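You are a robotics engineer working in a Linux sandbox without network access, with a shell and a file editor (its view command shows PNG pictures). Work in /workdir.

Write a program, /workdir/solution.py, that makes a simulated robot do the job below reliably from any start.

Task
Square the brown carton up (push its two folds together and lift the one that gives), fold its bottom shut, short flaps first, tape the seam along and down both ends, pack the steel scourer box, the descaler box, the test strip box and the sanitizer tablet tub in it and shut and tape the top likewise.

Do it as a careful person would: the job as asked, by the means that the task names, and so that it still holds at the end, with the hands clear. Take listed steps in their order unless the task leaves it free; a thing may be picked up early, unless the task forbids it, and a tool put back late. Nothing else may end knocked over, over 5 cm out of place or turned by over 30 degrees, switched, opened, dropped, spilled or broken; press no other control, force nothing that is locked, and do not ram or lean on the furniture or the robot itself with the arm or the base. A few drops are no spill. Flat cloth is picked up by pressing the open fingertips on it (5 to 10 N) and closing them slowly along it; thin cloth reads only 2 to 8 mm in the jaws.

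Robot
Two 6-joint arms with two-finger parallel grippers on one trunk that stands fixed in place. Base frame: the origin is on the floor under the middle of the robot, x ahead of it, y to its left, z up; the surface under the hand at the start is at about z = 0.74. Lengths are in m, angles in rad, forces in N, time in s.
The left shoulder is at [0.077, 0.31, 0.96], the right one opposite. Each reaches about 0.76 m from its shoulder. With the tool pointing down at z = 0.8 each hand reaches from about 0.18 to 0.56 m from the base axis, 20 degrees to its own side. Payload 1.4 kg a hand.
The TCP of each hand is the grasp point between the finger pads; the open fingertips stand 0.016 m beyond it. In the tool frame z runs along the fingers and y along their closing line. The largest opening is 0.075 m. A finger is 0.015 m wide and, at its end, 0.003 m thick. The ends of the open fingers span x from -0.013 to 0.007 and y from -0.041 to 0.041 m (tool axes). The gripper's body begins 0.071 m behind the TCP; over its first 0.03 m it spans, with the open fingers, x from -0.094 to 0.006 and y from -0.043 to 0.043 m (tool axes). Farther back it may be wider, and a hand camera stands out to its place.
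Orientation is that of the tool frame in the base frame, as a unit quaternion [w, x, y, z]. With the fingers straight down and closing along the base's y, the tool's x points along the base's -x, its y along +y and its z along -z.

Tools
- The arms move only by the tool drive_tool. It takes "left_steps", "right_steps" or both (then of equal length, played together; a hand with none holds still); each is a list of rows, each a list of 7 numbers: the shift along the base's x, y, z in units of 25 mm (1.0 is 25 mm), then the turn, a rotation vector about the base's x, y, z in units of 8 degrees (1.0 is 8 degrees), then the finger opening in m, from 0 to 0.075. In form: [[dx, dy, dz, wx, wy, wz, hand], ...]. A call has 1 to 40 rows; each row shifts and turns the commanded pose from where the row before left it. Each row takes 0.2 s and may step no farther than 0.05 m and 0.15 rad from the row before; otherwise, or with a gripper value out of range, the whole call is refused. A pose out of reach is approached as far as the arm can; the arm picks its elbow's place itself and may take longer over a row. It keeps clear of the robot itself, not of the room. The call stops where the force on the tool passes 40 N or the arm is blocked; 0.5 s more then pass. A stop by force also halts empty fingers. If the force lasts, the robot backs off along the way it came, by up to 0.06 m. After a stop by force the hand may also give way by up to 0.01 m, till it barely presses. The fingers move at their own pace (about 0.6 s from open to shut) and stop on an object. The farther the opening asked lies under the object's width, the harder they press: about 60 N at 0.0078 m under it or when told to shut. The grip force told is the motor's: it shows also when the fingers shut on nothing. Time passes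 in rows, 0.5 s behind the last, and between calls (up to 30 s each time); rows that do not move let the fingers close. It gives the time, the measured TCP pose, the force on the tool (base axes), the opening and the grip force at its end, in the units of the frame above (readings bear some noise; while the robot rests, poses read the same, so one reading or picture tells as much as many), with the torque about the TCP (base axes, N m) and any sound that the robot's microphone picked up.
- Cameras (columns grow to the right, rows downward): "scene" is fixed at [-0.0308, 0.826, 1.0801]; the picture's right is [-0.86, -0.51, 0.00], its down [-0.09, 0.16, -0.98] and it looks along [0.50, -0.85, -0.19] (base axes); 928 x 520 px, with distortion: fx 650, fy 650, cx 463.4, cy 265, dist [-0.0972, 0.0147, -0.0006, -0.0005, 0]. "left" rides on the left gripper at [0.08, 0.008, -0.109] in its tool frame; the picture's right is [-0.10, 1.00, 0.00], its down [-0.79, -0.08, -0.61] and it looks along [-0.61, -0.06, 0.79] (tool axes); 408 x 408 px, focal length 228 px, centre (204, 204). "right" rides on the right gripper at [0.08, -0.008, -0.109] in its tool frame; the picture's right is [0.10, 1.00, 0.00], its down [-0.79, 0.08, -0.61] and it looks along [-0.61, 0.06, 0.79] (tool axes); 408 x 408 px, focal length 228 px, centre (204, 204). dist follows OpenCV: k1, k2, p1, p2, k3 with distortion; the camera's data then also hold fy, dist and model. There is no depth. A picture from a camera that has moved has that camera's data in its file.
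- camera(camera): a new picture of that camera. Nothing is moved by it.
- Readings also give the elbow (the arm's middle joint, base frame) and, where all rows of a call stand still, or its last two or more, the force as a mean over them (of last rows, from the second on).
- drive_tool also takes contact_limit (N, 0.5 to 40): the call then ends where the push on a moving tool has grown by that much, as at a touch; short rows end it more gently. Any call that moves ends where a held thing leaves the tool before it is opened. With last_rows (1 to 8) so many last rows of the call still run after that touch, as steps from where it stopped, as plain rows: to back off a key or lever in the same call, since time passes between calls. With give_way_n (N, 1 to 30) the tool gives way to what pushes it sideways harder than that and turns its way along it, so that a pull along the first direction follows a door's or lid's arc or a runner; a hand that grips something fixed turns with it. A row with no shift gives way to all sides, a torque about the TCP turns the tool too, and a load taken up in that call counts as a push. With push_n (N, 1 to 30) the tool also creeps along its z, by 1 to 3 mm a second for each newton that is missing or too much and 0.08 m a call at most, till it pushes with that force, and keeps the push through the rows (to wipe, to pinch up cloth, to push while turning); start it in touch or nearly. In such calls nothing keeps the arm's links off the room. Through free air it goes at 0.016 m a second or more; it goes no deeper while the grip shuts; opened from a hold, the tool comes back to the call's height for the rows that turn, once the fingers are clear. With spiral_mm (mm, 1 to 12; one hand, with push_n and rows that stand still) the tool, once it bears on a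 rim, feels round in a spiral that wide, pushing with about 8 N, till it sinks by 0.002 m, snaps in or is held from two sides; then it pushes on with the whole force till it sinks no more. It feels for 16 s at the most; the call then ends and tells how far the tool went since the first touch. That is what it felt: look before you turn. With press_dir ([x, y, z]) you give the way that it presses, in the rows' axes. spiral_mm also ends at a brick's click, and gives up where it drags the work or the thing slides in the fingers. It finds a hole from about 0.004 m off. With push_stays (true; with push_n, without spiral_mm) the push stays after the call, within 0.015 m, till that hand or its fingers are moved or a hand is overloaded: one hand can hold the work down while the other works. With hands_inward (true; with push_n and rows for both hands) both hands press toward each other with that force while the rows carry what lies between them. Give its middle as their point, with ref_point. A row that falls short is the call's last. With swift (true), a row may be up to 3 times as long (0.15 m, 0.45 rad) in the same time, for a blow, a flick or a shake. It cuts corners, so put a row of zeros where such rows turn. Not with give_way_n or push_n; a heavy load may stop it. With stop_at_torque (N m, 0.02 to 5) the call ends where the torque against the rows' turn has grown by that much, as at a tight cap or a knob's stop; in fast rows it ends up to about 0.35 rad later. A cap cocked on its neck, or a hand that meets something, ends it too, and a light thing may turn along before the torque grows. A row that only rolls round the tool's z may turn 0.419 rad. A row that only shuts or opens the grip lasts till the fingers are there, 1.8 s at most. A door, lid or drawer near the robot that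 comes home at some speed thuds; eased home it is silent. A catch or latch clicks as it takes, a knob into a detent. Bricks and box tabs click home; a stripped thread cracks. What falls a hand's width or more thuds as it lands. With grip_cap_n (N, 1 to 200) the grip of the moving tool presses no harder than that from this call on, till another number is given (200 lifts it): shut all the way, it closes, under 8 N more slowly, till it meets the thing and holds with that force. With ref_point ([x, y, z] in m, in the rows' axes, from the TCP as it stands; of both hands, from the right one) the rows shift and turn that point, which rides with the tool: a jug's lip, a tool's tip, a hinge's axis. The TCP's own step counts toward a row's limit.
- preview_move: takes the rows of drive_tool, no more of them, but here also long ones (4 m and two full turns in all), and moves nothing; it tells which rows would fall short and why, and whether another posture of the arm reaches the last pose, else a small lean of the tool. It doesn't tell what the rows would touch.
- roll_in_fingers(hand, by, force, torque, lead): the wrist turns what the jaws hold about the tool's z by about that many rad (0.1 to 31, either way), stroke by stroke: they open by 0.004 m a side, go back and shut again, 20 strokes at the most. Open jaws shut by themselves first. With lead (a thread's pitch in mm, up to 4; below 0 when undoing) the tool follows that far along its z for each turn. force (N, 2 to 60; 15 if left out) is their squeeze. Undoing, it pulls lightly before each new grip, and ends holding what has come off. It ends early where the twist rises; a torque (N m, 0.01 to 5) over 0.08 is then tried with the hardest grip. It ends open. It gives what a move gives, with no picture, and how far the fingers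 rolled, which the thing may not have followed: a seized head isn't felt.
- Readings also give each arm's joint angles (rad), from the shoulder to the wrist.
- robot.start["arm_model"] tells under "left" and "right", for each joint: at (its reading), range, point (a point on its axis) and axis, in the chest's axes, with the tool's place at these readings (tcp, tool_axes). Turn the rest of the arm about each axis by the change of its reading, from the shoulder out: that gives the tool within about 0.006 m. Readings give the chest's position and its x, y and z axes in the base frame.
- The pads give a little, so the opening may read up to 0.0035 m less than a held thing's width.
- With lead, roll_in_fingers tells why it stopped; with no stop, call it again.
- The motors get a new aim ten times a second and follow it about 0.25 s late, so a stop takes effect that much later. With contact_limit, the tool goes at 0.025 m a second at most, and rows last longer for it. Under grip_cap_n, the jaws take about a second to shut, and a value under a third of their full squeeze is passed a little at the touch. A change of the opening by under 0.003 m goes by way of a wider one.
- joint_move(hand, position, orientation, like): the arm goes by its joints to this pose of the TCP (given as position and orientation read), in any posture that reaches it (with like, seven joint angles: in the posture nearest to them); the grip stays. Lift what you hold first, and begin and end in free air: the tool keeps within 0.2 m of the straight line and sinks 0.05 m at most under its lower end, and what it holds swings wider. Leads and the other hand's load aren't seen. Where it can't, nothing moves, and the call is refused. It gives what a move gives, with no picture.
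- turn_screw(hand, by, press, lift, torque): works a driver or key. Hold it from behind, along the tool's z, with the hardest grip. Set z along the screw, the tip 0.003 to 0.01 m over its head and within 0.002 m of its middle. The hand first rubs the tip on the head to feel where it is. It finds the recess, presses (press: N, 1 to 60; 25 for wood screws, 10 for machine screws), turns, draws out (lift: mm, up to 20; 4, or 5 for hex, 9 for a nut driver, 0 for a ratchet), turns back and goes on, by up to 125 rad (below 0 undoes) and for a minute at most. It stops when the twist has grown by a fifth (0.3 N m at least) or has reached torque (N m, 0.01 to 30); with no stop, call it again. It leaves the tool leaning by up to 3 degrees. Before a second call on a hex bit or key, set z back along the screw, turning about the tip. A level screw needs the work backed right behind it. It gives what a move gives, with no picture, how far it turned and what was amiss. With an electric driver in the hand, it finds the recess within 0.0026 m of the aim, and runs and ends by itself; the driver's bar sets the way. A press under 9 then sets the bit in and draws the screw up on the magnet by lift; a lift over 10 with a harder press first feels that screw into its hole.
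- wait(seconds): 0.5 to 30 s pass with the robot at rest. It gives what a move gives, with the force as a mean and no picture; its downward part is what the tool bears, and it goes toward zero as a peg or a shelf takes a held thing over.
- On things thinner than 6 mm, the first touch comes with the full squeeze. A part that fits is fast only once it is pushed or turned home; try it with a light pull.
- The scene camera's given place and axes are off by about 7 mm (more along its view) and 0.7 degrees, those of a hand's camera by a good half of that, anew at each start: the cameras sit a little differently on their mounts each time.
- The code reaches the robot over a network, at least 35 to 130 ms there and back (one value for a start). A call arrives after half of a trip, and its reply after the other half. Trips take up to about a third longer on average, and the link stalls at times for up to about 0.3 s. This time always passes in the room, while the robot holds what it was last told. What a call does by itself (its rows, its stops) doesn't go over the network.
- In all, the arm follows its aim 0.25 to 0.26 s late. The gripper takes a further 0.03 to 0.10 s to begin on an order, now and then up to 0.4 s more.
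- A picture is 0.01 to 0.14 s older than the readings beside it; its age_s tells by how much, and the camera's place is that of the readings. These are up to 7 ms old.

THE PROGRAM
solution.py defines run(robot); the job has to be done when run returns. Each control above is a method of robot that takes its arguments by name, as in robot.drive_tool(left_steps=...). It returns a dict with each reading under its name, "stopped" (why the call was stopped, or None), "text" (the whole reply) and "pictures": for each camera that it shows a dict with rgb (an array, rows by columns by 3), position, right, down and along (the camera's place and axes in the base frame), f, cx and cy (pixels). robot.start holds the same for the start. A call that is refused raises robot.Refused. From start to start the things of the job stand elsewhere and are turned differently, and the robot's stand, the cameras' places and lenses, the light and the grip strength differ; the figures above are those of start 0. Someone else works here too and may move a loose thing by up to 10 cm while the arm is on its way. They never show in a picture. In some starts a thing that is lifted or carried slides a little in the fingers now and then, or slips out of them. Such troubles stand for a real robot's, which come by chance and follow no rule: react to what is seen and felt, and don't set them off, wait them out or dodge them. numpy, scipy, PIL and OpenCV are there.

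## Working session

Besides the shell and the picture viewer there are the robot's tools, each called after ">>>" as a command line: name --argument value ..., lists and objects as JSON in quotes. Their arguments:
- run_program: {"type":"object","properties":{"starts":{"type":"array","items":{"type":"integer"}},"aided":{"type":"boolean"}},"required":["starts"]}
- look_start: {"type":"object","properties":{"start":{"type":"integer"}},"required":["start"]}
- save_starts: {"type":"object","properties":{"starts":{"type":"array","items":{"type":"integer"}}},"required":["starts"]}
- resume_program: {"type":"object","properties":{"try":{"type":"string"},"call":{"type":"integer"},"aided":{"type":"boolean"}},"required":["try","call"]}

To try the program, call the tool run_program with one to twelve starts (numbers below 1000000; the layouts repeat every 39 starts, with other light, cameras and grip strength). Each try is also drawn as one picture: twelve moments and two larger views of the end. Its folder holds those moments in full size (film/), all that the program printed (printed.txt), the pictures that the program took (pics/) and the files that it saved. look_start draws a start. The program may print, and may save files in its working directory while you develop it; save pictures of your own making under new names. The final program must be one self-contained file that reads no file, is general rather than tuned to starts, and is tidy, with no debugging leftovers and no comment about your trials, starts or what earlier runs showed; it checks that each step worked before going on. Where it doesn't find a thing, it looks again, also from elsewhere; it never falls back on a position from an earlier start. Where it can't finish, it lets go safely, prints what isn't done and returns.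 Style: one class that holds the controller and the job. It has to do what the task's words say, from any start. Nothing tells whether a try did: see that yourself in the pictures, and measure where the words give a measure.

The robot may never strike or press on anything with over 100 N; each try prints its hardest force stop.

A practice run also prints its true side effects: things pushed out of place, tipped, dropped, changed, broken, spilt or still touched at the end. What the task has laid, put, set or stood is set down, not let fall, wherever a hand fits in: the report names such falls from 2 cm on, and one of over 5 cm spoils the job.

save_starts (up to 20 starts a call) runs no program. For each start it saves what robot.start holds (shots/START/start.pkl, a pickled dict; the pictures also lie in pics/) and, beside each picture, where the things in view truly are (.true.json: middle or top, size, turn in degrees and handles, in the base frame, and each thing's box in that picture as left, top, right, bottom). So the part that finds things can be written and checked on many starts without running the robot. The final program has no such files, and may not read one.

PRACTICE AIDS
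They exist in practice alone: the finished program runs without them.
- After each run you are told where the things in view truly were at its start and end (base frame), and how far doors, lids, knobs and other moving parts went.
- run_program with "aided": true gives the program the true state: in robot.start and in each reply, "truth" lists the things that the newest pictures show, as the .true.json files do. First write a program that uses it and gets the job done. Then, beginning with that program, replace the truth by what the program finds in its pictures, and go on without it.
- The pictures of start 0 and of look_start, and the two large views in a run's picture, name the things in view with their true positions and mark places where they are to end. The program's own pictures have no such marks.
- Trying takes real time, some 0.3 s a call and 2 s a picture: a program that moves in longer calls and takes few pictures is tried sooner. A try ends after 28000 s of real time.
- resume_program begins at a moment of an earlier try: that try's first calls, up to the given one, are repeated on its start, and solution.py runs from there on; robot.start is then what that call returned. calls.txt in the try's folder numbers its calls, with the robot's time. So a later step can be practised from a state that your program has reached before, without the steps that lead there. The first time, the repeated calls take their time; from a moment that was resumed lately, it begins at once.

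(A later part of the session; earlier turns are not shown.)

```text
truly, parts that move: brown carton left wall turns from 90 (shut) to 0 (open) degrees: 2 at the start, 2 to 135 on the way, 89.3 at the end; brown carton left bottom flap turns from 90 (shut) to 0 (open) degrees: 0 at the start, 0 to 165.5 on the way, 98.5 at the end; brown carton left top flap turns from 90 (shut) to 0 (open) degrees: 0 at the start, 0 to 1.2 on the way, 1 at the end; brown carton front bottom flap turns from 90 (shut) to 0 (open) degrees: 0 at the start, 0 to 90.8 on the way, 90.7 at the end; brown carton front top flap turns from 90 (shut) to 0 (open) degrees: 0 at the start, -2.8 to 1.6 on the way, 1 at the end; brown carton back wall turns from 90 (shut) to 0 (open) degrees: 178 at the start, 45 to 178 on the way, 90.7 at the end; brown carton back bottom flap turns from 90 (shut) to 0 (open) degrees: 0 at the start, -15.9 to 90.7 on the way, 90.4 at the end; brown carton back top flap turns from 90 (shut) to 0 (open) degrees: 0 at the start, -8.3 to 4.6 on the way, 0.6 at the end
31 survey Trouble: the steel scourer box cannot be found.
99 stand_up Trouble: there is no room for the arms.
120 stand_up Trouble: the fingers have run into the flap.
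134 stand_up Trouble: the fingers have run into the flap.
148 stand_up Trouble: the fingers have run into the flap.
367 pack_next Trouble: the steel scourer box cannot be found.
END 388 packing it Failed('the steel scourer box cannot be found')

start 30: the program ran to its end; ended at 607 s after 294 calls; force stops 0; side effects: none; picture: runs/071_start30/film.png
truly, at the start (base frame, m): brown carton middle [0.352, -0.081, 0.742], turned -74.0 degrees; steel scourer box middle [0.246, 0.15, 0.762], turned -78.0 degrees; brown carton inside top [0.304, -0.094, 0.828], turned -74.0 degrees; descaler box middle [0.453, 0.109, 0.758], turned -17.0 degrees; test strip box middle [0.33, 0.156, 0.753], turned 104.0 degrees; sanitizer tablet tub middle [0.574, 0.171, 0.762], turned -141.0 degrees; brown carton front bottom flap middle [0.257, -0.108, 0.742], turned to 0.0 degrees (shut 90.0, open 0.0); brown carton left bottom flap middle [0.251, -0.073, 0.749], turned to 0.0 degrees (shut 90.0, open 0.0); brown carton left wall middle [0.342, -0.047, 0.749], turned to 2.0 degrees (shut 90.0, open 0.0); brown carton back bottom flap middle [0.303, -0.271, 0.752], turned to 0.0 degrees (shut 90.0, open 0.0); brown carton back wall middle [0.398, -0.244, 0.752], turned to 178.0 degrees (shut 90.0, open 0.0); blue tea towel middle [0.382, 0.402, 0.764], its own corners [[0.32, 0.498, 0.742], [0.337, 0.367, 0.741], [0.362, 0.301, 0.742], [0.518, 0.482, 0.742]], 27% lying open; brown carton right bottom flap middle [0.316, -0.304, 0.745], turned to -0.0 degrees (shut 90.0, open 0.0); brown carton left top flap middle [0.434, -0.021, 0.749], turned to 0.0 degrees (shut 90.0, open 0.0); brown carton front top flap middle [0.447, -0.054, 0.742], turned to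 0.0 degrees (shut 90.0, open 0.0); brown carton right wall middle [0.408, -0.278, 0.745], turned to 2.0 degrees (shut 90.0, open 0.0)
truly, at the end (base frame, m): brown carton middle [0.474, -0.108, 0.881], turned 128.0 degrees; steel scourer box middle [0.246, 0.15, 0.762], turned -78.0 degrees; brown carton inside top [0.406, -0.162, 0.931], turned 128.0 degrees; descaler box middle [0.455, 0.122, 0.758], turned -23.0 degrees; sanitizer tablet tub middle [0.574, 0.171, 0.762], turned -141.0 degrees; brown carton back bottom flap middle [0.37, -0.188, 0.937], turned to 90.6 degrees (shut 90.0, open 0.0); brown carton left bottom flap middle [0.454, -0.224, 0.925], turned to 100.6 degrees (shut 90.0, open 0.0); brown carton back wall middle [0.336, -0.215, 0.881], turned to 90.7 degrees (shut 90.0, open 0.0); brown carton front bottom flap middle [0.44, -0.135, 0.937], turned to 90.8 degrees (shut 90.0, open 0.0); brown carton left wall middle [0.48, -0.257, 0.881], turned to 89.3 degrees (shut 90.0, open 0.0); brown carton right bottom flap middle [0.356, -0.1, 0.928], turned to 97.4 degrees (shut 90.0, open 0.0); brown carton back top flap middle [0.337, -0.214, 0.783], turned to 0.6 degrees (shut 90.0, open 0.0); brown carton right wall middle [0.329, -0.066, 0.881], turned to 89.3 degrees (shut 90.0, open 0.0); brown carton left top flap middle [0.48, -0.257, 0.787], turned to 0.9 degrees (shut 90.0, open 0.0); red tape gun middle [0.511, -0.421, 0.789], turned 87.0 degrees; brown carton front top flap middle [0.473, -0.109, 0.783], turned to 0.7 degrees (shut 90.0, open 0.0)
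truly, parts that move: brown carton front bottom flap turns from 90 (shut) to 0 (open) degrees: 0 at the start, 0 to 90.8 on the way, 90.8 at the end; brown carton left bottom flap turns from 90 (shut) to 0 (open) degrees: 0 at the start, 0 to 166.7 on the way, 100.6 at the end; brown carton left wall turns from 90 (shut) to 0 (open) degrees: 2 at the start, 2 to 135 on the way, 89.3 at the end; brown carton back bottom flap turns from 90 (shut) to 0 (open) degrees: 0 at the start, -21.1 to 90.6 on the way, 90.6 at the end; brown carton back wall turns from 90 (shut) to 0 (open) degrees: 178 at the start, 45 to 178 on the way, 90.7 at the end; brown carton right bottom flap turns from 90 (shut) to 0 (open) degrees: -0 at the start, -0 to 160.8 on the way, 97.4 at the end; brown carton left top flap turns from 90 (shut) to 0 (open) degrees: 0 at the start, 0 to 2.6 on the way, 0.9 at the end; brown carton front top flap turns from 90 (shut) to 0 (open) degrees: 0 at the start, -2.8 to 3.4 on the way, 0.7 at the end
70 stand_up Trouble: there is no room for the arms.
91 stand_up Trouble: the fingers have run into the flap.
214 tape_seam Trouble: a move was stopped (stopped in row 22 (right hand): the held thing left the tool; the commanded pose is now the measured one).
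231 tape_seam Trouble: the tape gun cannot be found.
248 tape_seam Trouble: the tape gun cannot be found.
265 put_gun Trouble: the tape gun cannot be found.
278 put_gun Trouble: the tape gun cannot be found.
291 put_gun Trouble: the tape gun cannot be found.
END 294 taping its bottom Failed('a step has failed three times')

start 34: the program ran to its end; ended at 1053 s after 535 calls; force stops 0; side effects: none; picture: runs/071_start34/film.png
truly, at the start (base frame, m): steel scourer box middle [0.431, 0.073, 0.762], turned -10.0 degrees; brown carton inside top [0.39, -0.215, 0.828], turned -90.0 degrees; descaler box middle [0.532, -0.031, 0.758], turned 45.0 degrees; test strip box middle [0.406, -0.045, 0.753], turned -2.0 degrees; sanitizer tablet tub middle [0.673, -0.028, 0.762], turned 120.0 degrees; brown carton front bottom flap middle [0.341, -0.215, 0.742], turned to 0.0 degrees (shut 90.0, open 0.0); brown carton left bottom flap middle [0.345, -0.18, 0.749], turned to 0.0 degrees (shut 90.0, open 0.0); brown carton back bottom flap middle [0.341, -0.385, 0.752], turned to 0.0 degrees (shut 90.0, open 0.0); brown carton left wall middle [0.44, -0.18, 0.749], turned to 2.0 degrees (shut 90.0, open 0.0); brown carton back wall middle [0.44, -0.385, 0.752], turned to 178.0 degrees (shut 90.0, open 0.0); brown carton right bottom flap middle [0.345, -0.42, 0.745], turned to -0.0 degrees (shut 90.0, open 0.0); brown carton right wall middle [0.44, -0.42, 0.745], turned to 2.0 degrees (shut 90.0, open 0.0); blue tea towel middle [0.432, 0.252, 0.764], its own corners [[0.37, 0.348, 0.742], [0.388, 0.217, 0.741], [0.412, 0.15, 0.742], [0.568, 0.331, 0.742]], 27% lying open; brown carton front top flap middle [0.539, -0.215, 0.742], turned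 to 0.0 degrees (shut 90.0, open 0.0); brown carton left top flap middle [0.535, -0.18, 0.749], turned to 0.0 degrees (shut 90.0, open 0.0); brown carton back top flap middle [0.539, -0.385, 0.752], turned to 0.0 degrees (shut 90.0, open 0.0)
truly, at the end (base frame, m): brown carton middle [0.285, -0.246, 0.797], turned 113.0 degrees; test strip box middle [0.357, -0.301, 0.76], turned -68.0 degrees; brown carton front top flap middle [0.317, -0.233, 0.879], turned to 53.4 degrees (shut 90.0, open 0.0); brown carton right top flap middle [0.334, -0.138, 0.851], turned to 86.9 degrees (shut 90.0, open 0.0); brown carton left top flap middle [0.394, -0.283, 0.85], turned to 89.5 degrees (shut 90.0, open 0.0); brown carton back top flap middle [0.426, -0.182, 0.892], turned to 25.5 degrees (shut 90.0, open 0.0); brown carton right wall middle [0.316, -0.098, 0.797], turned to 88.7 degrees (shut 90.0, open 0.0); brown carton left wall middle [0.412, -0.322, 0.797], turned to 88.7 degrees (shut 90.0, open 0.0); brown carton front bottom flap middle [0.325, -0.229, 0.742], turned to 90.0 degrees (shut 90.0, open 0.0); brown carton back wall middle [0.443, -0.174, 0.797], turned to 91.3 degrees (shut 90.0, open 0.0); brown carton left bottom flap middle [0.394, -0.283, 0.745], turned to 89.7 degrees (shut 90.0, open 0.0); blue tea towel middle [0.432, 0.252, 0.764], its own corners [[0.37, 0.348, 0.742], [0.388, 0.217, 0.741], [0.412, 0.15, 0.742], [0.568, 0.331, 0.742]], 27% lying open
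truly, parts that move: brown carton front bottom flap turns from 90 (shut) to 0 (open) degrees: 0 at the start, 0 to 90.5 on the way, 90 at the end; brown carton left bottom flap turns from 90 (shut) to 0 (open) degrees: 0 at the start, 0 to 165.8 on the way, 89.7 at the end; brown carton back bottom flap turns from 90 (shut) to 0 (open) degrees: 0 at the start, -11.5 to 90.5 on the way, 90.2 at the end; brown carton left wall turns from 90 (shut) to 0 (open) degrees: 2 at the start, 2 to 135 on the way, 88.7 at the end; brown carton back wall turns from 90 (shut) to 0 (open) degrees: 178 at the start, 45 to 178 on the way, 91.3 at the end; brown carton right bottom flap turns from 90 (shut) to 0 (open) degrees: -0 at the start, -0 to 161.3 on the way, 89.9 at the end; brown carton right wall turns from 90 (shut) to 0 (open) degrees: 2 at the start, 2 to 135 on the way, 88.7 at the end; brown carton front top flap turns from 90 (shut) to 0 (open) degrees: 0 at the start, -0.3 to 90.3 on the way, 53.4 at the end
END 535 folding its top shut Failed('the flaps do not stay folded')
```

```bash
cd /workdir
for s in 0 34 8 17; do echo "-- $s"; awk '/== 8/,/== 9/' runs/071_start$s/log.txt | cut -c1-200 | head -14; awk '/== 7/,/== 8/' runs/071_start$s/log.txt | grep inside | tail -1; done; echo 070; for s in 13 32; do awk '/== 8/,/== 9/' runs/070_start$s/log.txt | cut -c1-200 | grep -E "true|push|plan fold_long" ; done
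```

```text
-- 0
== 8 folding its top shut
   349 plan fold_short_flaps 28 -1.81 4.59 71.2 -0.695 -1.37 33.7 -32 0.528 70.7 -16.6 -13.7 | 0.03 0.5s 
   351 fold_short_flaps 1 8 l [5, -4, 4] r [0, 0, -1]
   353 fold_short_flaps 8 None l [2, -3, -4] r [3, -1, -1]
   357 carton True 0 0.88 0.8s at [404, -198] [-73, -360, 88] [-1, 90, 1, 90] moved [0, 0] 0
   357    true: err [2, 5] [1, 0] z -1 {'back b': 90, 'front b': 90, 'left b': 90, 'left top': 90, 'left wall': 88, 'right b': 90, 'right top': 84}
   357 plan fold_long_flaps -0.0274 17.6 -33.2 16.1 45.4 -19.8 -23.3 43.6 -59.4 -4.9 45.3 -30.4 -22.9 | 0.07 0.8s 
   359 fold_long_flaps 1 2 l [2, 1, -8] r [-5, -2, -5]
  >> 373 stopped in row 1 (left hand): the arm was blocked (hand on something outside); the commanded pose is now the measured one
   375 FAILED fold_long_flaps a move was stopped (stopped in row 1 (left hand): the arm was blocked (hand on something outside); the commanded pose is now the measured one) [('fold_long_flaps', 1349),
   384 carton True 0 0.85 1.7s at [414, -194] [-74, -360, 89] [6, 90, 25, 90] moved [10, 4] -1
   384    true: err [2, 6] [0, 0] z -1 {'back b': 90, 'back top': 5, 'front b': 90, 'front top': 25, 'left b': 90, 'left top': 90, 'left wall': 89, 'right top': 84}
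   384 plan fold_long_flaps -0.0271 13.5 -33.3 17.4 40.5 -23.4 -18.3 48.1 -56.4 -0.301 43.2 -30.5 -19 | 0.08 1.0s 
   386 fold_long_flaps 1 2 l [-2, 0, -1] r [-4, -1, -4]
   349 inside: unpacked [] stee [2, 43] 30 0 desc [-59, -41] 25 0 test [81, -38] 20 0 sani [16, -30] 26 0
-- 34
== 8 folding its top shut
   348 plan fold_short_flaps 33.6 0.173 -0.839 72.1 0.794 -4.04 36.6 -36.7 -5.63 73.4 -28.6 -6.54 | 0.04 0.4s 
   350 fold_short_flaps 1 8 l [3, -4, 6] r [-2, -2, 3]
   352 fold_short_flaps 8 None l [-2, -2, 0] r [-3, -5, -1]
   356 carton True 0 0.9 0.9s at [385, -237] [-76, -360, 88] [-1, 90, 0, 90] moved [0, 2] 0
   356    true: err [2, 0] [0, 0] z -1 {'front b': 90, 'left b': 90, 'left top': 90, 'left wall': 88, 'right b': 90, 'right top': 84}
   356 plan carry_carton 34.5 50.1 38.3 -33.1 -2.52 35 -45 0 | 0.20 0.2s 
   358 carry_carton 1 2 l [-3, 4, -1] r [-9, -2, 1]
   359 carry_carton 2 4 l [-1, 2, 8] r [-1, -7, 0]
   360 carry_carton 4 9 l [-11, -14, 4] r [7, -12, 1]
   361 carry_carton 9 12 l [-5, 1, -6] r [-4, -3, 1]
   362 carry_carton 12 None l [-3, -4, 1] r [-2, -3, 2]
   366 carton True 0 0.88 0.2s at [386, -205] [-69, -360, 88] [-1, 90, 0, 90] moved [-4, -5] 6
   366    true: err [2, 0] [0, 0] z -1 {'front b': 90, 'left b': 90, 'left top': 90, 'left wall': 88, 'right top': 84}
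   348 inside: unpacked [] stee [-5, 40] 30 0 desc [-66, -43] 25 0 test [78, -44] 20 0 sani [8, -35] 26 0
-- 8
== 8 folding its top shut
   365 plan fold_short_flaps 33.9 0.31 -0.911 72.4 1.15 -3.4 37.9 -24.9 3.58 74 -17.4 -2.54 | 0.02 0.6s 
   367 fold_short_flaps 1 8 l [4, -3, 3] r [-1, -1, 0]
   369 fold_short_flaps 8 None l [-1, -2, -3] r [1, 0, 0]
   373 carton True 0 0.92 0.8s at [392, -189] [-73, -360, 89] [-1, 90, 0, 90] moved [-1, 0] 0
   373    true: err [2, 1] [1, 0] z -1 {'back b': 90, 'front b': 90, 'left b': 90, 'left top': 91, 'left wall': 89, 'right b': 90, 'right top': 84}
   373 plan fold_long_flaps -0.0263 20.9 -33.4 15.6 45.8 -24.6 -17.1 45.3 -55.3 -6.2 45.9 -29.1 -25.8 | 0.06 0.8s 
   375 fold_long_flaps 1 2 l [2, 6, -9] r [-7, -2, -6]
   391 push True 14 calls l [7, 7, -5] [-0.1, -0.0, -6.6] r [-8, -2, -3] [0.0, 0.0, -4.9]
   393 fold_long_flaps 10 None l [3, -2, 1] r [2, -2, -1]
   397 carton True 0 0.9 1.5s at [393, -188] [-73, -360, 89] [54, 90, 52, 90] moved [1, 1] 0
   397    true: err [3, 2] [0, 0] z -1 {'back b': 90, 'back top': 52, 'front b': 90, 'front top': 51, 'left b': 90, 'left top': 91, 'left wall': 89, 'right top': 88}
CK 9 397 t=839
== 9 taping its top
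   365 inside: unpacked [] stee [-3, 40] 30 0 desc [-60, -39] 25 0 test [81, -42] 20 0 sani [12, -32] 26 0
-- 17
== 8 folding its top shut
   384 plan fold_short_flaps 34.4 0.263 -0.697 73.6 1.02 -2.7 35.6 -30.7 -2.33 74.1 -25.2 -2.61 | 0.03 0.5s 
   386 fold_short_flaps 1 8 l [4, -2, 4] r [0, 1, 0]
   388 fold_short_flaps 8 None l [-2, -1, -3] r [2, 1, 1]
   392 carton True 0 0.87 0.9s at [395, -196] [-73, -360, 88] [-1, 90, 0, 90] moved [-1, 1] 0
   392    true: err [3, -6] [0, 0] z -1 {'back b': 90, 'front b': 90, 'left b': 90, 'left top': 91, 'left wall': 88, 'right b': 90, 'right top': 84}
   392 plan fold_long_flaps -0.0311 17.8 -33.2 18.8 43.9 -24.1 -14.8 44.9 -56.6 -4.66 44.4 -30.7 -19.4 | 0.07 0.8s 
   394 fold_long_flaps 1 2 l [1, 6, -12] r [-11, -1, -9]
   410 push True 14 calls l [-5, 4, -7] [-0.0, -0.0, -5.1] r [-9, -1, -4] [0.0, 0.0, -4.2]
   412 fold_long_flaps 10 None l [1, -1, 2] r [1, 1, -1]
   416 carton True 0 0.85 1.5s at [394, -195] [-72, -360, 88] [55, 90, 54, 90] moved [-1, 1] 0
   416    true: err [3, -4] [1, -1] z -1 {'back b': 90, 'back top': 53, 'front b': 90, 'front top': 52, 'left b': 90, 'left top': 91, 'left wall': 89, 'right top': 88}
CK 9 416 t=903
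== 9 taping its top
   384 inside: unpacked [] stee [-5, 44] 30 0 desc [-73, -39] 25 0 test [75, -38] 20 0 sani [7, -27] 28 5
070
   361    true: err [1, 0] [1, 0] z -1 {'back b': 90, 'front b': 90, 'left b': 90, 'left top': 85, 'left wall': 88, 'right b': 90, 'right top': 84}
   361 plan fold_long_flaps -0.023 23.9 -34.7 15.2 45.6 -23.8 -19.8 44.3 -60 -1.98 45.3 -29.9 -24.6 | 0.04 1.0s 
   378 push True 13 calls l [6, 6, -8] [-0.1, -0.0, -6.4] r [-10, -2, -3] [0.0, 0.0, -3.6]
   384    true: err [-1, 1] [1, 0] z -1 {'back b': 90, 'back top': 52, 'front b': 90, 'front top': 50, 'left b': 90, 'left top': 88, 'left wall': 89, 'right top': 88}
   380    true: err [-1, 5] [-1, 0] z -1 {'front b': 90, 'left b': 90, 'left top': 85, 'left wall': 88, 'right b': 90, 'right top': 84}
   380 plan fold_long_flaps -0.0224 24.9 -31.6 -0.114 47.2 -20.2 -28.5 43.8 -60.3 -5.1 46.2 -31.3 -25.5 | 0.03 1.6s 
   398 push True 14 calls l [-3, 9, -8] [-0.0, -0.0, -5.2] r [-3, -3, -1] [0.0, 0.0, -4.1]
   404    true: err [-1, 5] [-1, 0] z -1 {'back top': 52, 'front b': 90, 'front top': 49, 'left b': 90, 'left top': 88, 'left wall': 89, 'right top': 88}
```

```bash
cd /workdir; awk '/== 8/,/== 9/' runs/071_start0/log.txt | cut -c1-190 | grep -vE "carry_carton|plan fold_long" | sed -n '12,48p'; ls runs/071_start0/film
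```

```text
   386 fold_long_flaps 1 2 l [-2, 0, -1] r [-4, -1, -4]
   395 push True 8 calls l [35, 21, -3] [-0.0, -0.0, -4.7] r [-4, -3, -5] [0.0, 0.0, -3.5]
   397 fold_long_flaps 10 None l [2, -1, 2] r [0, 0, -3]
   401 carton True 0 0.8 1.5s at [374, -209] [-68, -360, 89] [7, 90, 52, 90] moved [-40, -15] 6
   401    true: err [2, 5] [1, 0] z -1 {'back b': 90, 'back top': 5, 'front b': 90, 'front top': 51, 'left b': 90, 'left top': 90, 'left wall': 89, 'right b': 90, 'right top': 86}
   403 fold_long_flaps 1 2 l [-3, 2, -4] r [-6, -1, -6]
   420 push True 14 calls l [40, 30, -8] [-0.1, -0.0, -9.0]
   422 fold_long_flaps 10 None l [3, -1, 2] r [1, 0, -2]
   426 carton True 0 0.84 1.6s at [348, -218] [-66, -360, 89] [8, 90, 54, 90] moved [-26, -8] 3
   426    true: err [2, 5] [0, 0] z -1 {'back b': 90, 'back top': 7, 'front b': 90, 'front top': 53, 'left b': 90, 'left top': 90, 'left wall': 89, 'right b': 90, 'right top': 87}
   436 carton True 0 0.85 0.3s at [400, -202] [-75, -360, 89] [8, 90, 54, 90] moved [0, -2] 0
   436    true: err [1, 6] [0, 0] z -1 {'back b': 90, 'back top': 7, 'front b': 90, 'front top': 53, 'left b': 90, 'left top': 90, 'left wall': 89, 'right b': 90, 'right top': 87}
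   438 fold_long_flaps 1 2 l [-3, 1, -4] r [-3, -1, -5]
  >> 454 stopped in row 4 (left hand): the arm was blocked; the commanded pose is now the measured one
   456 FAILED fold_long_flaps a move was stopped (stopped in row 4 (left hand): the arm was blocked; the commanded pose is now the measured one) [('fold_long_flaps', 1349), ('push', 1905), (
   465 carton True 0 0.86 1.9s at [400, -203] [-75, -360, 89] [21, 90, 54, 90] moved [0, -1] 0
   465    true: err [2, 5] [0, 0] z -1 {'back b': 90, 'back top': 21, 'front b': 90, 'front top': 53, 'left b': 90, 'left top': 90, 'left wall': 89, 'right b': 90, 'right top': 87}
   467 fold_long_flaps 1 2 l [-2, 0, -2] r [-2, -1, -3]
   483 push True 14 calls l [34, 13, -8] [-0.1, -0.0, -9.4]
   485 fold_long_flaps 10 None l [1, 0, 1] r [1, 0, -1]
   489 carton True 0 0.82 2.0s at [371, -211] [-72, -360, 89] [21, 90, 53, 90] moved [-29, -8] 2
   489    true: err [2, 5] [1, 0] z -1 {'back b': 90, 'back top': 21, 'front b': 90, 'front top': 53, 'left b': 90, 'left top': 90, 'left wall': 89, 'right b': 90, 'right top': 87}
   491 fold_long_flaps 1 2 l [-2, 0, -2] r [-3, -1, -3]
  >> 506 stopped in row 3 (left hand): the arm was blocked (hand on something outside); the commanded pose is now the measured one
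   508 FAILED fold_long_flaps a move was stopped (stopped in row 3 (left hand): the arm was blocked (hand on something outside); the commanded pose is now the measured one) [('fold_long_flap
   517 carton True 0 0.85 2.0s at [371, -211] [-72, -360, 89] [21, 90, 54, 90] moved [0, 0] 0
   517    true: err [3, 5] [1, 0] z -1 {'back b': 90, 'back top': 21, 'front b': 90, 'front top': 53, 'left b': 90, 'left top': 90, 'left wall': 89, 'right b': 90, 'right top': 87}
Traceback (most recent call last):
  File "solution.py", line 1989, in run
    try: script(j); print('done', j.robot.n)
         ~~~~~~^^^
  File "solution.py", line 1992, in script
    def script(j): j.chain()
                   ~~~~~~~^^
  File "solution.py", line 1976, in chain
    s.stage = name; print('==', k, name, file=LOG); step(*a); s.ck(k + 1)
                                                    ~~~~^^^^
00_0s.png
01_51s.png
02_104s.png
03_169s.png
04_253s.png
05_354s.png
06_457s.png
07_560s.png
08_675s.png
09_791s.png
10_923s.png
11_1058s.png
```

```bash
cd /workdir; wc -l src/*.py; cat src/d_fold.py
```

```text
   522 src/a_head.py
   192 src/b_ctl.py
   101 src/b_plan.py
   249 src/c_see.py
   326 src/d_fold.py
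   177 src/e_tape.py
   163 src/f_pack.py
   126 src/g_job.py
   134 src/z_dev.py
  1990 total

    # ------------------------------------------------------------------ the carton

    def model(self, **changes):
        return carton_model(**{**self.carton, **changes})

    def note_carton(self, **changes):
        """Keep the carton's state, and a block round it for the arms to keep clear of."""
        self.carton.update(changes)
        axes = rz(self.carton['yaw'])
        corners = self.model().reshape(-1, 3) @ axes
        self.obstacles['carton'] = [block(axes @ (corners.max(0) + corners.min(0)) / 2, np.ptp(corners, axis=0), axes)]

    def carton_axes(self):
        """The middle of the walls, the direction along the long walls to the right, and the one away from the robot."""
        return self.model()[::3].mean((0, 1)), heading(self.carton['yaw']), heading(self.carton['yaw'] + np.pi / 2)

    def carton_pose(self):
        return np.array([self.carton[key] for key in ('x', 'y', 'yaw')])

    def outward(self, hand, point):
        return unit((point - arm_base(hand)) * [1, 1, 0])

    def work_spot(self):
        return self.free_spot((0.26, 0.28), WORK_SPOT, np.array([0.04, 0.05, 0.15]))

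    def shift_ahead(self):
        """How far the flat carton is to go ahead: clear of the platform, and on to the work spot where nothing is in its way."""
        things, least = self.slabs('table', 'platform', 'carton'), max(0, PLATFORM[..., 0].max() + 0.02 - self.model()[..., 0].min())

        def room(shift):
            there = self.model() + [shift, 0, 0]
            return min(gaps(there.reshape(-1, 3), things).min(), gaps(things.reshape(-1, 3), there).min())

        shifts = np.arange(WORK_SPOT[0] - self.model()[0, :, 0].mean(), max(least, 0.01), -0.005)
        return next((shift for shift in shifts if room(shift) > min(0.015, room(0) - 0.002)), least)

    def plan_squaring(self, shift, flat):
        """A left fingertip stands against the left fold, and the outer right one takes the right fold round.

        It sits in the notch of that fold if the carton is flat, or else just under it.
        Before that the two move the carton ahead by `shift`. The left one is lifted for it: pushed along the table, it would jam.
        """
        middle, u, v = self.carton_axes()
        start = max(self.carton['corner'], rad(2))
        #        angle, whether shifted, most push along the rising wall, height on the left
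        stages = ((0, 0, 6, 0), (0, 0, 5, 0.004), (0, 1, 5, 0.004), (0, 1, 6, 0), *((angle, 1, 20, 0) for angle in (0, 7, 12, 22, 35, 50, 60)),
                  (68, 1, 7, 0.02), *((angle, 1, 7, 0.032) for angle in (78, 92, 103, 113, 123, 131)), *((angle, 1, 2, 0) for angle in (120, 107, 95)))
        pushes = (rad([7, 12, 22, 35, 50]), [19, 17, 13, 9, 7]) if flat else (rad([35, 55]), [4, 0])
        model = functools.cache(self.model)

        def plan(items, along, away, *lean):
            paths = dict(left=[], right=[])
            for angle, shifted, most, height in stages:
                t = max(rad(angle), start)
                fold = np.array([middle[0] + shifted * shift, middle[1], TABLE]) - (LENGTH + WIDTH * np.cos(start)) / 2 * u
                wall, way = np.cos(t) * u + np.sin(t) * UP, np.cos(t) * UP - np.sin(t) * u
                force = (0.6 + 1.5 * min(t, 1)) * min(1, most / 7) * way - min(most, np.interp(t, *pushes)) * wall
                x, y, _ = fold + (LENGTH * u + WIDTH * wall) / 2
                leans = (*blend(lean[:6], np.interp(angle, [60, 80], [0, 1])), *blend(lean[6:], min(t / rad(90), 1)), 20 if flat else 30)
                R = [np.c_[v, -u, UP] @ rz(rad(swing)) @ rx(rad(over)) @ ry(-rad(tilt)) @ DOWN for swing, tilt, over in np.reshape(leans, (2, 3))]
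                left = dict(p=fold + along * v + height * UP - 0.003 * u, R=R[0], w=0, at=TIP, avoid=np.r_[model(x=x, y=y, corner=t), items],
                            F=-0.9 * (force @ u) * u - 4 * (height == 0) * UP)
                if angle > 60:
                    left['p'] += height / np.tan(t) * u
                inset = 0.004 * (wall + u) if flat else 0.014 * wall + (BOARD + 0.008 * max(0, np.cos(t))) * way
                right = dict(p=fold + along * v + LENGTH * u + WIDTH * wall + 0.004 * UP - inset, R=R[1], w=OPEN, at=OUTER_TIP, F=force, avoid=items)
                if not paths['left']:
                    for hand, to, out in (('left', left, -0.006 * u), ('right', right, (0.024 if flat else 0.04) * u)):
                        paths[hand] = [dict(to, p=to['p'] + out + lift * UP, F=np.zeros(3)) for lift in (0.05, 0.003)]
                if angle > 92:
                    left.update(p=fold + away * v - 0.17 * u + 0.09 * UP, F=np.zeros(3))
                paths['left'].append(left)
                paths['right'].append(right)
            return paths

        for nudge in (0, 0.005, 0.012, 0.019):
            items = [block(p + size[2] / 2 * UP, size - nudge * np.array([2, 2, 0]), rz(yaw)) for p, yaw, size in self.items.values()]
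            with contextlib.suppress(Failed):
                return self.planned(functools.partial(plan, items), [0, -0.03, 0, 13, -31, 0, 18, -40] + [0, 5] * 2,
                                    [0.012, 0.03, 5, 22, 3, 15, 16, 8] + [8, 12] * 2, but=['carton', *ITEMS])
        raise Failed('there is no room for the fingers at the folds')

    def seat_fingertips(self, paths, k, u, height):
        """Push the folds lightly together as at waypoint k, and shift the paths to where they are felt; tells whether they are."""
        notch = np.r_[paths['right'][k]['p'][:2], height]
        self.move(0.005, right=dict(p=notch + 0.012 * u, at=OUTER_TIP))
        self.settle('right', within=0.0007)
        self.move(0.004, right=dict(p=notch - 0.008 * u, at=OUTER_TIP))
        self.move(left=dict(F=paths['left'][k]['F'] * [0.7, 0.7, 1], at=TIP), right=dict(F=-6 * u, at=OUTER_TIP))
        found = {hand: self.pose(hand, path[k]['at'])[0] - path[k]['p'] for hand, path in paths.items()}
        self.note('found', found['left'], found['right'], 'h', A(height, self.pose('right', OUTER_TIP)[0][2] - height))
        if (found['right'] - found['left']) @ u < -0.013:
            return False
        for hand, path in paths.items():
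            for to in path:
                to['p'] = to['p'] + found[hand]
        return True

    def press_open(self, paths, k):
        """Feel for the notch of the flat carton's right fold, and push the folds together until it gives."""
        _, u, _ = self.carton_axes()
        self.move(left=dict(F=-4 * UP, at=TIP))
        self.move(0.005, right=dict(p=np.r_[paths['right'][1]['p'][:2], TABLE - 0.006], at=OUTER_TIP))
        table = self.pose('right', OUTER_TIP)[0][2]
        for _ in range(5):
            if self.seat_fingertips(paths, k, u, table + self.notch_height):
                self.follow(paths, k + 1, 8, step=0.005)
                self.follow(paths, 8, 11, step=0.008)
                span = np.subtract(*[(read('right', OUTER_TIP)[0] - read('left', TIP)[0]) @ u for read in (self.pose, self.aimed)])
                self.note('span', A(span))
                if abs(span) < 0.012:
                    return
                self.follow({hand: path[9:4:-1] for hand, path in paths.items()}, step=0.01)
                k, self.notch_height = 5, self.notch_height + 0.0015 * np.sign(span)
            else:
                self.notch_height -= 0.002
            self.move(0.008, left=dict(F=-4 * UP, at=TIP), right=dict(p=paths['right'][k]['p'] + 0.015 * u, F=np.zeros(3), at=OUTER_TIP))
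        raise Failed('the fold does not give')

    def square_up(self):
        """Push the folds together, lift the one that gives and bend it well past square, since the card springs back."""
        middle, u, _ = self.carton_axes()
        flat = self.carton['corner'] < rad(7)
        shift = self.shift_ahead() if flat else 0
        paths = self.plan_squaring(shift, flat)
        self.approach(paths)
        self.follow(paths, 1, 2, step=0.008)
        if flat:
            self.press_open(paths, 2 if shift > 0.003 else 5)
        else:
            self.follow(paths, 5, 11, step=0.008)
        for k in range(11, 20):
            self.persist(paths, k, step=0.01)
        self.reply = self.robot.wait(seconds=8)
        self.follow(paths, 20)
        self.move(0.008, right=dict(p=paths['right'][-1]['p'] + 0.015 * u + 0.035 * UP, F=np.zeros(3), at=OUTER_TIP))
        x, y, _ = middle + [shift, 0, 0] - WIDTH * np.cos(self.carton['corner']) / 2 * u
        self.note_carton(x=x, y=y, corner=rad(90))

    def stand_up(self):
        """The left hand takes the lying carton by the upper one of its near flaps, and tips it over its far edge.

        It comes to the work spot from the right: dragged to the right, it would sag back toward flat.
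        """
        roll, first, last = self.carton['roll'], self.carton_pose(), self.work_spot()
        #        share of the way, tilt, lift, offset to the right
        stages = ((0, 0, 0, 0), (0.05, 12, 0, 0), (0.2, 25, 0, 0), (0.45, 40, 0.003, 0.015), (0.75, 55, 0.005, 0.035), (1, 70, 0.005, 0.05),
                  (1, 83, 0, 0), (1, 90, 0.003, 0), (1, 90, 0, 0))
        models = [self.model(x=x, y=y, yaw=yaw, roll=roll - rad(tilt)) + lift * UP + offset * heading(yaw)
                  for share, tilt, lift, offset in stages for x, y, yaw in [first + share * (last - first)]]

        def plan(along, swing, bend):
            path = []
            for (share, tilt, _, _), there in zip(stages, models):
                axes = rz(first[2] + share * (last - first)[2]) @ rx(-rad(tilt))
                hinge = there[::3].mean((0, 1)) + axes @ [along, -HEIGHT / 2, FLANK - BOARD / 2]
                flap = axes @ rx(-rad(bend) * (1 - tilt / 90))
                R = frame(flap @ heading(rad(90 - swing)), flap @ heading(rad(180 - swing)))
                path.append(dict(p=hinge - (FLAP - 0.016) * (flap if tilt else axes)[:, 1], R=R, w=0.065 if tilt else OPEN, avoid=there))
            return dict(left=[dict(path[0], p=path[0]['p'] - 0.04 * heading(first[2] + np.pi / 2)), *path, dict(path[-1], p=path[-1]['p'] + 0.045 * UP)])

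        self.park('right')
        paths = self.planned(plan, [-0.03, 42, 15], [0.025, 9, 6], but=['carton'])
        for to in paths['left'][2:-1]:
            to['w'] = 0
        self.approach(paths)
        self.follow(paths, 1, 2)
        if np.linalg.norm(self.pose('left')[0] - self.aimed('left')[0]) > 0.015:
            self.follow(paths, 0, 1)
            raise Failed('the fingers have run into the flap')
        try:
            self.move(rows=4, left=dict(w=0))
            if not self.grips('left'):
                raise Failed('the flap is not in the fingers')
            self.follow(paths, 2, 9, step=0.02)
            self.follow(paths, 9, 10, step=0.006)
        finally:
            self.move(rows=3, left=dict(w=0.05))
        self.follow(paths, 10)
        self.note_carton(x=last[0], y=last[1], yaw=last[2], roll=roll - np.pi / 2)

    def carry_carton(self, tipping):
        """Squeeze the end walls and slide the carton to the work spot, or lift it and turn its near side up on the way.

        Two left fingertips turn it, a right one is its bearing.
        """
        roll, first, last = self.carton['roll'], self.carton_pose(), self.work_spot()
        low, high = self.carton_axes()[0][2], TABLE + 0.185
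        down = self.model(roll=roll - np.pi / 2)[::3].mean((0, 1))[2]
        if tipping:
            last += 0.06 * heading(last[2] + np.pi / 2)
            way = ((low + 0.03, 0, 0), (high - 0.015, 0.1, 15), (high, 0.5, 45), (high - 0.005, 1, 75), (down + 0.02, 1, 90))
        else:
            low = down = max(low, TABLE + 0.085)
            way = [(low + 0.004, share, 0) for share in np.linspace(0, 1, 5)]
        #        height, share of the way, turn, gap, squeeze
        stages = ((low + 0.06, 0, 0, 0.04, 0), (low, 0, 0, 0.02, 0), (low, 0, 0, 0, 0), (low, 0, 0, 0, 8), *((*stage, 0, 8) for stage in way),
                  *((down, 1, 90 * tipping, *grip) for grip in ((0, 8), (0, 0), (0.025, 0))), (down + 0.04, 1, 75 * tipping, 0.05, 0))
        model = functools.cache(self.model)

        def plan(cone, start, *bearing):
            left, right = [], []
            for height, share, turned, gap, squeeze in stages:
                x, y, yaw = first + share * (last - first)
                u, v = heading(yaw), heading(yaw + np.pi / 2)
                p = np.array([x, y, height])
                lean = np.sin(rad(start - turned)) * v - np.cos(rad(start - turned)) * UP
                there = model(x=x, y=y, yaw=yaw, roll=roll - rad(turned))
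                there = there + (height - there[::3].mean((0, 1))[2]) * UP * (squeeze > 0) * tipping
                left.append(dict(p=p - (END + gap) * u, R=frame(np.cos(rad(cone)) * u + np.sin(rad(cone)) * lean, lean), w=0.06, at=TIP,
                                 F=squeeze * u, avoid=there))
                right.append(dict(p=p + (END + gap) * u, R=pointing(-u, *blend(bearing, turned / 90)), w=0, at=TIP, F=-squeeze * u, avoid=there))
            return dict(left=left, right=right)

        paths = self.planned(plan, [35, 50] + [35, -45, 0] * 2, [8, 25] + [15, 15, 30] * 2, but=['carton'])
        self.approach(paths)
        self.follow(paths, 1, 2)
        self.follow(paths, 2, 4, step=0.008)
        self.follow(paths, 4, 9, step=0.02)
        self.follow(paths, 9, 12, step=0.008)
        self.follow(paths, 12)
        self.note_carton(x=last[0], y=last[1], yaw=last[2], roll=roll - np.pi / 2 * tipping)

    def fold_short_flaps(self, furthest):
        """One hand each bends the short flaps in, well past level, so that they stay about level."""
        middle, u, v = self.carton_axes()
        end = upper_end(self.carton)
        #        angle, gap, push
        stages = ((0, 0.03, 0), (0, 0, 0), (20, 0, 2.5), (45, 0, 5), (75, 0, 4.5), (105, 0, 4.5), (furthest - 20, 0, 4), (furthest, 0, 4),
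                  (120, 0, 2), (90, 0, 0), (75, 0.03, 0), (70, 0.1, 0))
        models = [self.model(**{end: pairs(0, angle + 3)}) for angle, _, _ in stages]

        def plan(*lean):
            paths = {}
            for hand, ends in zip(SIDE, np.reshape(lean, (2, 6))):
                inward, paths[hand] = SIDE[hand] * u, []
                for (angle, gap, push), there in zip(stages, models):
                    flap, face = np.cos(rad(angle)) * UP + np.sin(rad(angle)) * inward, np.sin(rad(angle)) * UP - np.cos(rad(angle)) * inward
                    p = middle + (HEIGHT / 2 - 0.004) * UP - (END - BOARD / 2) * inward + 0.052 * flap + (BOARD / 2 + gap) * face
                    paths[hand].append(dict(p=p, R=pointing(inward, *blend(ends, angle / furthest)), w=0, at=TIP, F=-push * face, avoid=there))
            return paths

        paths = self.planned(plan, [35, 0, 0, 75, 0, 0] * 2, [25, 40, 60, 20, 40, 60] * 2, but=['carton'])
        self.approach(paths)
        self.follow(paths, 1, 8)
        self.reply = self.robot.wait(seconds=8)
        short = max(self.pose(hand, TIP)[0][2] - self.aimed(hand, TIP)[0][2] for hand in SIDE)
        self.follow(paths, 8)
        if short > 0.025:
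            raise Failed('a short flap does not go down')
        self.note_carton(**{end: pairs(0, 90)})

    def fold_long_flaps(self):
        """The left hand bends the far flap in, the right hand the near one, just opposite each other.

        If one flap is well ahead, it is folded first and the carton is held down by it, or the other hand would shove the carton along.
        """
        middle, u, v = self.carton_axes()
        end = upper_end(self.carton)
        far, near = np.roll(self.carton[end][::2], end == 'bottom')
        #        angle, gap, push
        stages = ((0, 0.025, 0), (0, 0, 0), (10, 0, 5), *((angle, 0, 5.5) for angle in (20, 30, 40, 50, 62, 75, 89)), (70, 0, 2), (53, 0, 0), (50, 0.035, 0))
        models = [self.model(**{end: pairs(angle + 3, 90)}) for angle, _, _ in stages]

        def plan(along, *lean):
            paths = {}
            for hand, ends in zip(SIDE, np.reshape(lean, (2, 6))):
                inward, paths[hand] = -SIDE[hand] * v, []
                for (angle, gap, push), there in zip(stages, models):
                    flap, face = np.cos(rad(angle)) * UP + np.sin(rad(angle)) * inward, np.sin(rad(angle)) * UP - np.cos(rad(angle)) * inward
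                    p = middle + HEIGHT / 2 * UP + along * u - (FLANK - BOARD / 2) * inward + 0.06 * flap + (BOARD / 2 + gap) * face
                    paths[hand].append(dict(p=p, R=pointing(SIDE[hand] * u, *blend(ends, angle / 90)), w=0, at=TIP, way=-face, avoid=there,
                                            F=-push * (face + 0.2 * min(1, (90 - angle) / 25) * flap)))
            return paths

        paths = self.planned(plan, [-0.02, 45, -50, 0, 50, -20, 0, 45, -60, 0, 50, -30, 0], [0.02] + [25, 40, 60, 20, 40, 60] * 2, but=['carton'])
        self.approach(paths)
        self.follow(paths, 1, 2)
        self.settle(*SIDE, within=0.003, tries=2)
        pushing = dict(paths)
        if abs(far - near) > rad(22):
            ahead = 'left' if far > near else 'right'
            self.move(**{ahead: [dict(to, F=to['F'] * 0.4) for to in pushing.pop(ahead)[2:10]] + [dict(F=-9 * UP, at=TIP)]})
        if not self.push(pushing, 2, 10):
            self.follow(paths, 1, 2)
            self.follow(paths, 0, 1)
            raise Failed('the long flaps catch on the short ones')
        self.reply = self.robot.wait(seconds=5)
        self.follow(paths, 10)
        self.note_carton(**{end: pairs(50, 90)})

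    def turn_round(self):
        """Turn the shut carton by half a turn on the table: two fingertips push it round at opposite corners."""
        left_to_turn = np.pi
        while left_to_turn > rad(6):
            middle, _, _ = self.carton_axes()
            yaw, height = self.carton['yaw'], self.obstacles['carton'][0][:, 2].max() - 0.022
            #           place of the fingertip on the carton, direction of its push
            contacts = [(rz(k * np.pi) @ place, rz(k * np.pi) @ way) for k in (0, 1)
                        for place, way in (([0.085, -FLANK, 0], [0, 1, 0]), ([END, 0.052, 0], [-1, 0, 0]))]
            facing = [(yaw + np.arctan2(-way[1], -way[0])) % (2 * np.pi) for _, way in contacts]
            place, way = contacts[np.argmin(facing)]
            stroke = min(left_to_turn, rad(127) - min(facing))
            shares = (0, 0, 0, 0.17, 0.33, 0.5, 0.67, 0.83, 1, 1, 1)
            offsets = ((0.02, 0.05), (0.02, 0), *[(0, 0)] * 7, (0.015, 0), (0.02, 0.05))
            models = [self.model(yaw=yaw + share * stroke) for share in shares]

            def plan(*lean):
                paths = {}
                for hand, ends in zip(SIDE, np.reshape(lean, (2, 6))):
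                    paths[hand] = []
                    for share, (gap, lift), there in zip(shares, offsets, models):
                        axes = SIDE[hand] * rz(yaw + share * stroke)
                        p = np.r_[middle[:2], height + lift] + axes @ (place - gap * way)
                        paths[hand].append(dict(p=p, R=pointing(self.outward(hand, p), *blend(ends, share)), w=0, at=TIP,
                                                F=0.7 * (gap == 0) * axes @ way, avoid=there))
                return paths

            paths = self.planned(plan, [60, 0, 0] * 4, [20, 40, 50] * 4, but=['carton'])
            self.approach(paths)
            self.follow(paths, 1)
            self.note_carton(yaw=yaw + stroke)
            self.find_carton()
            left_to_turn -= self.carton['yaw'] - yaw
        self.note_carton(yaw=self.carton['yaw'] - np.pi)
```

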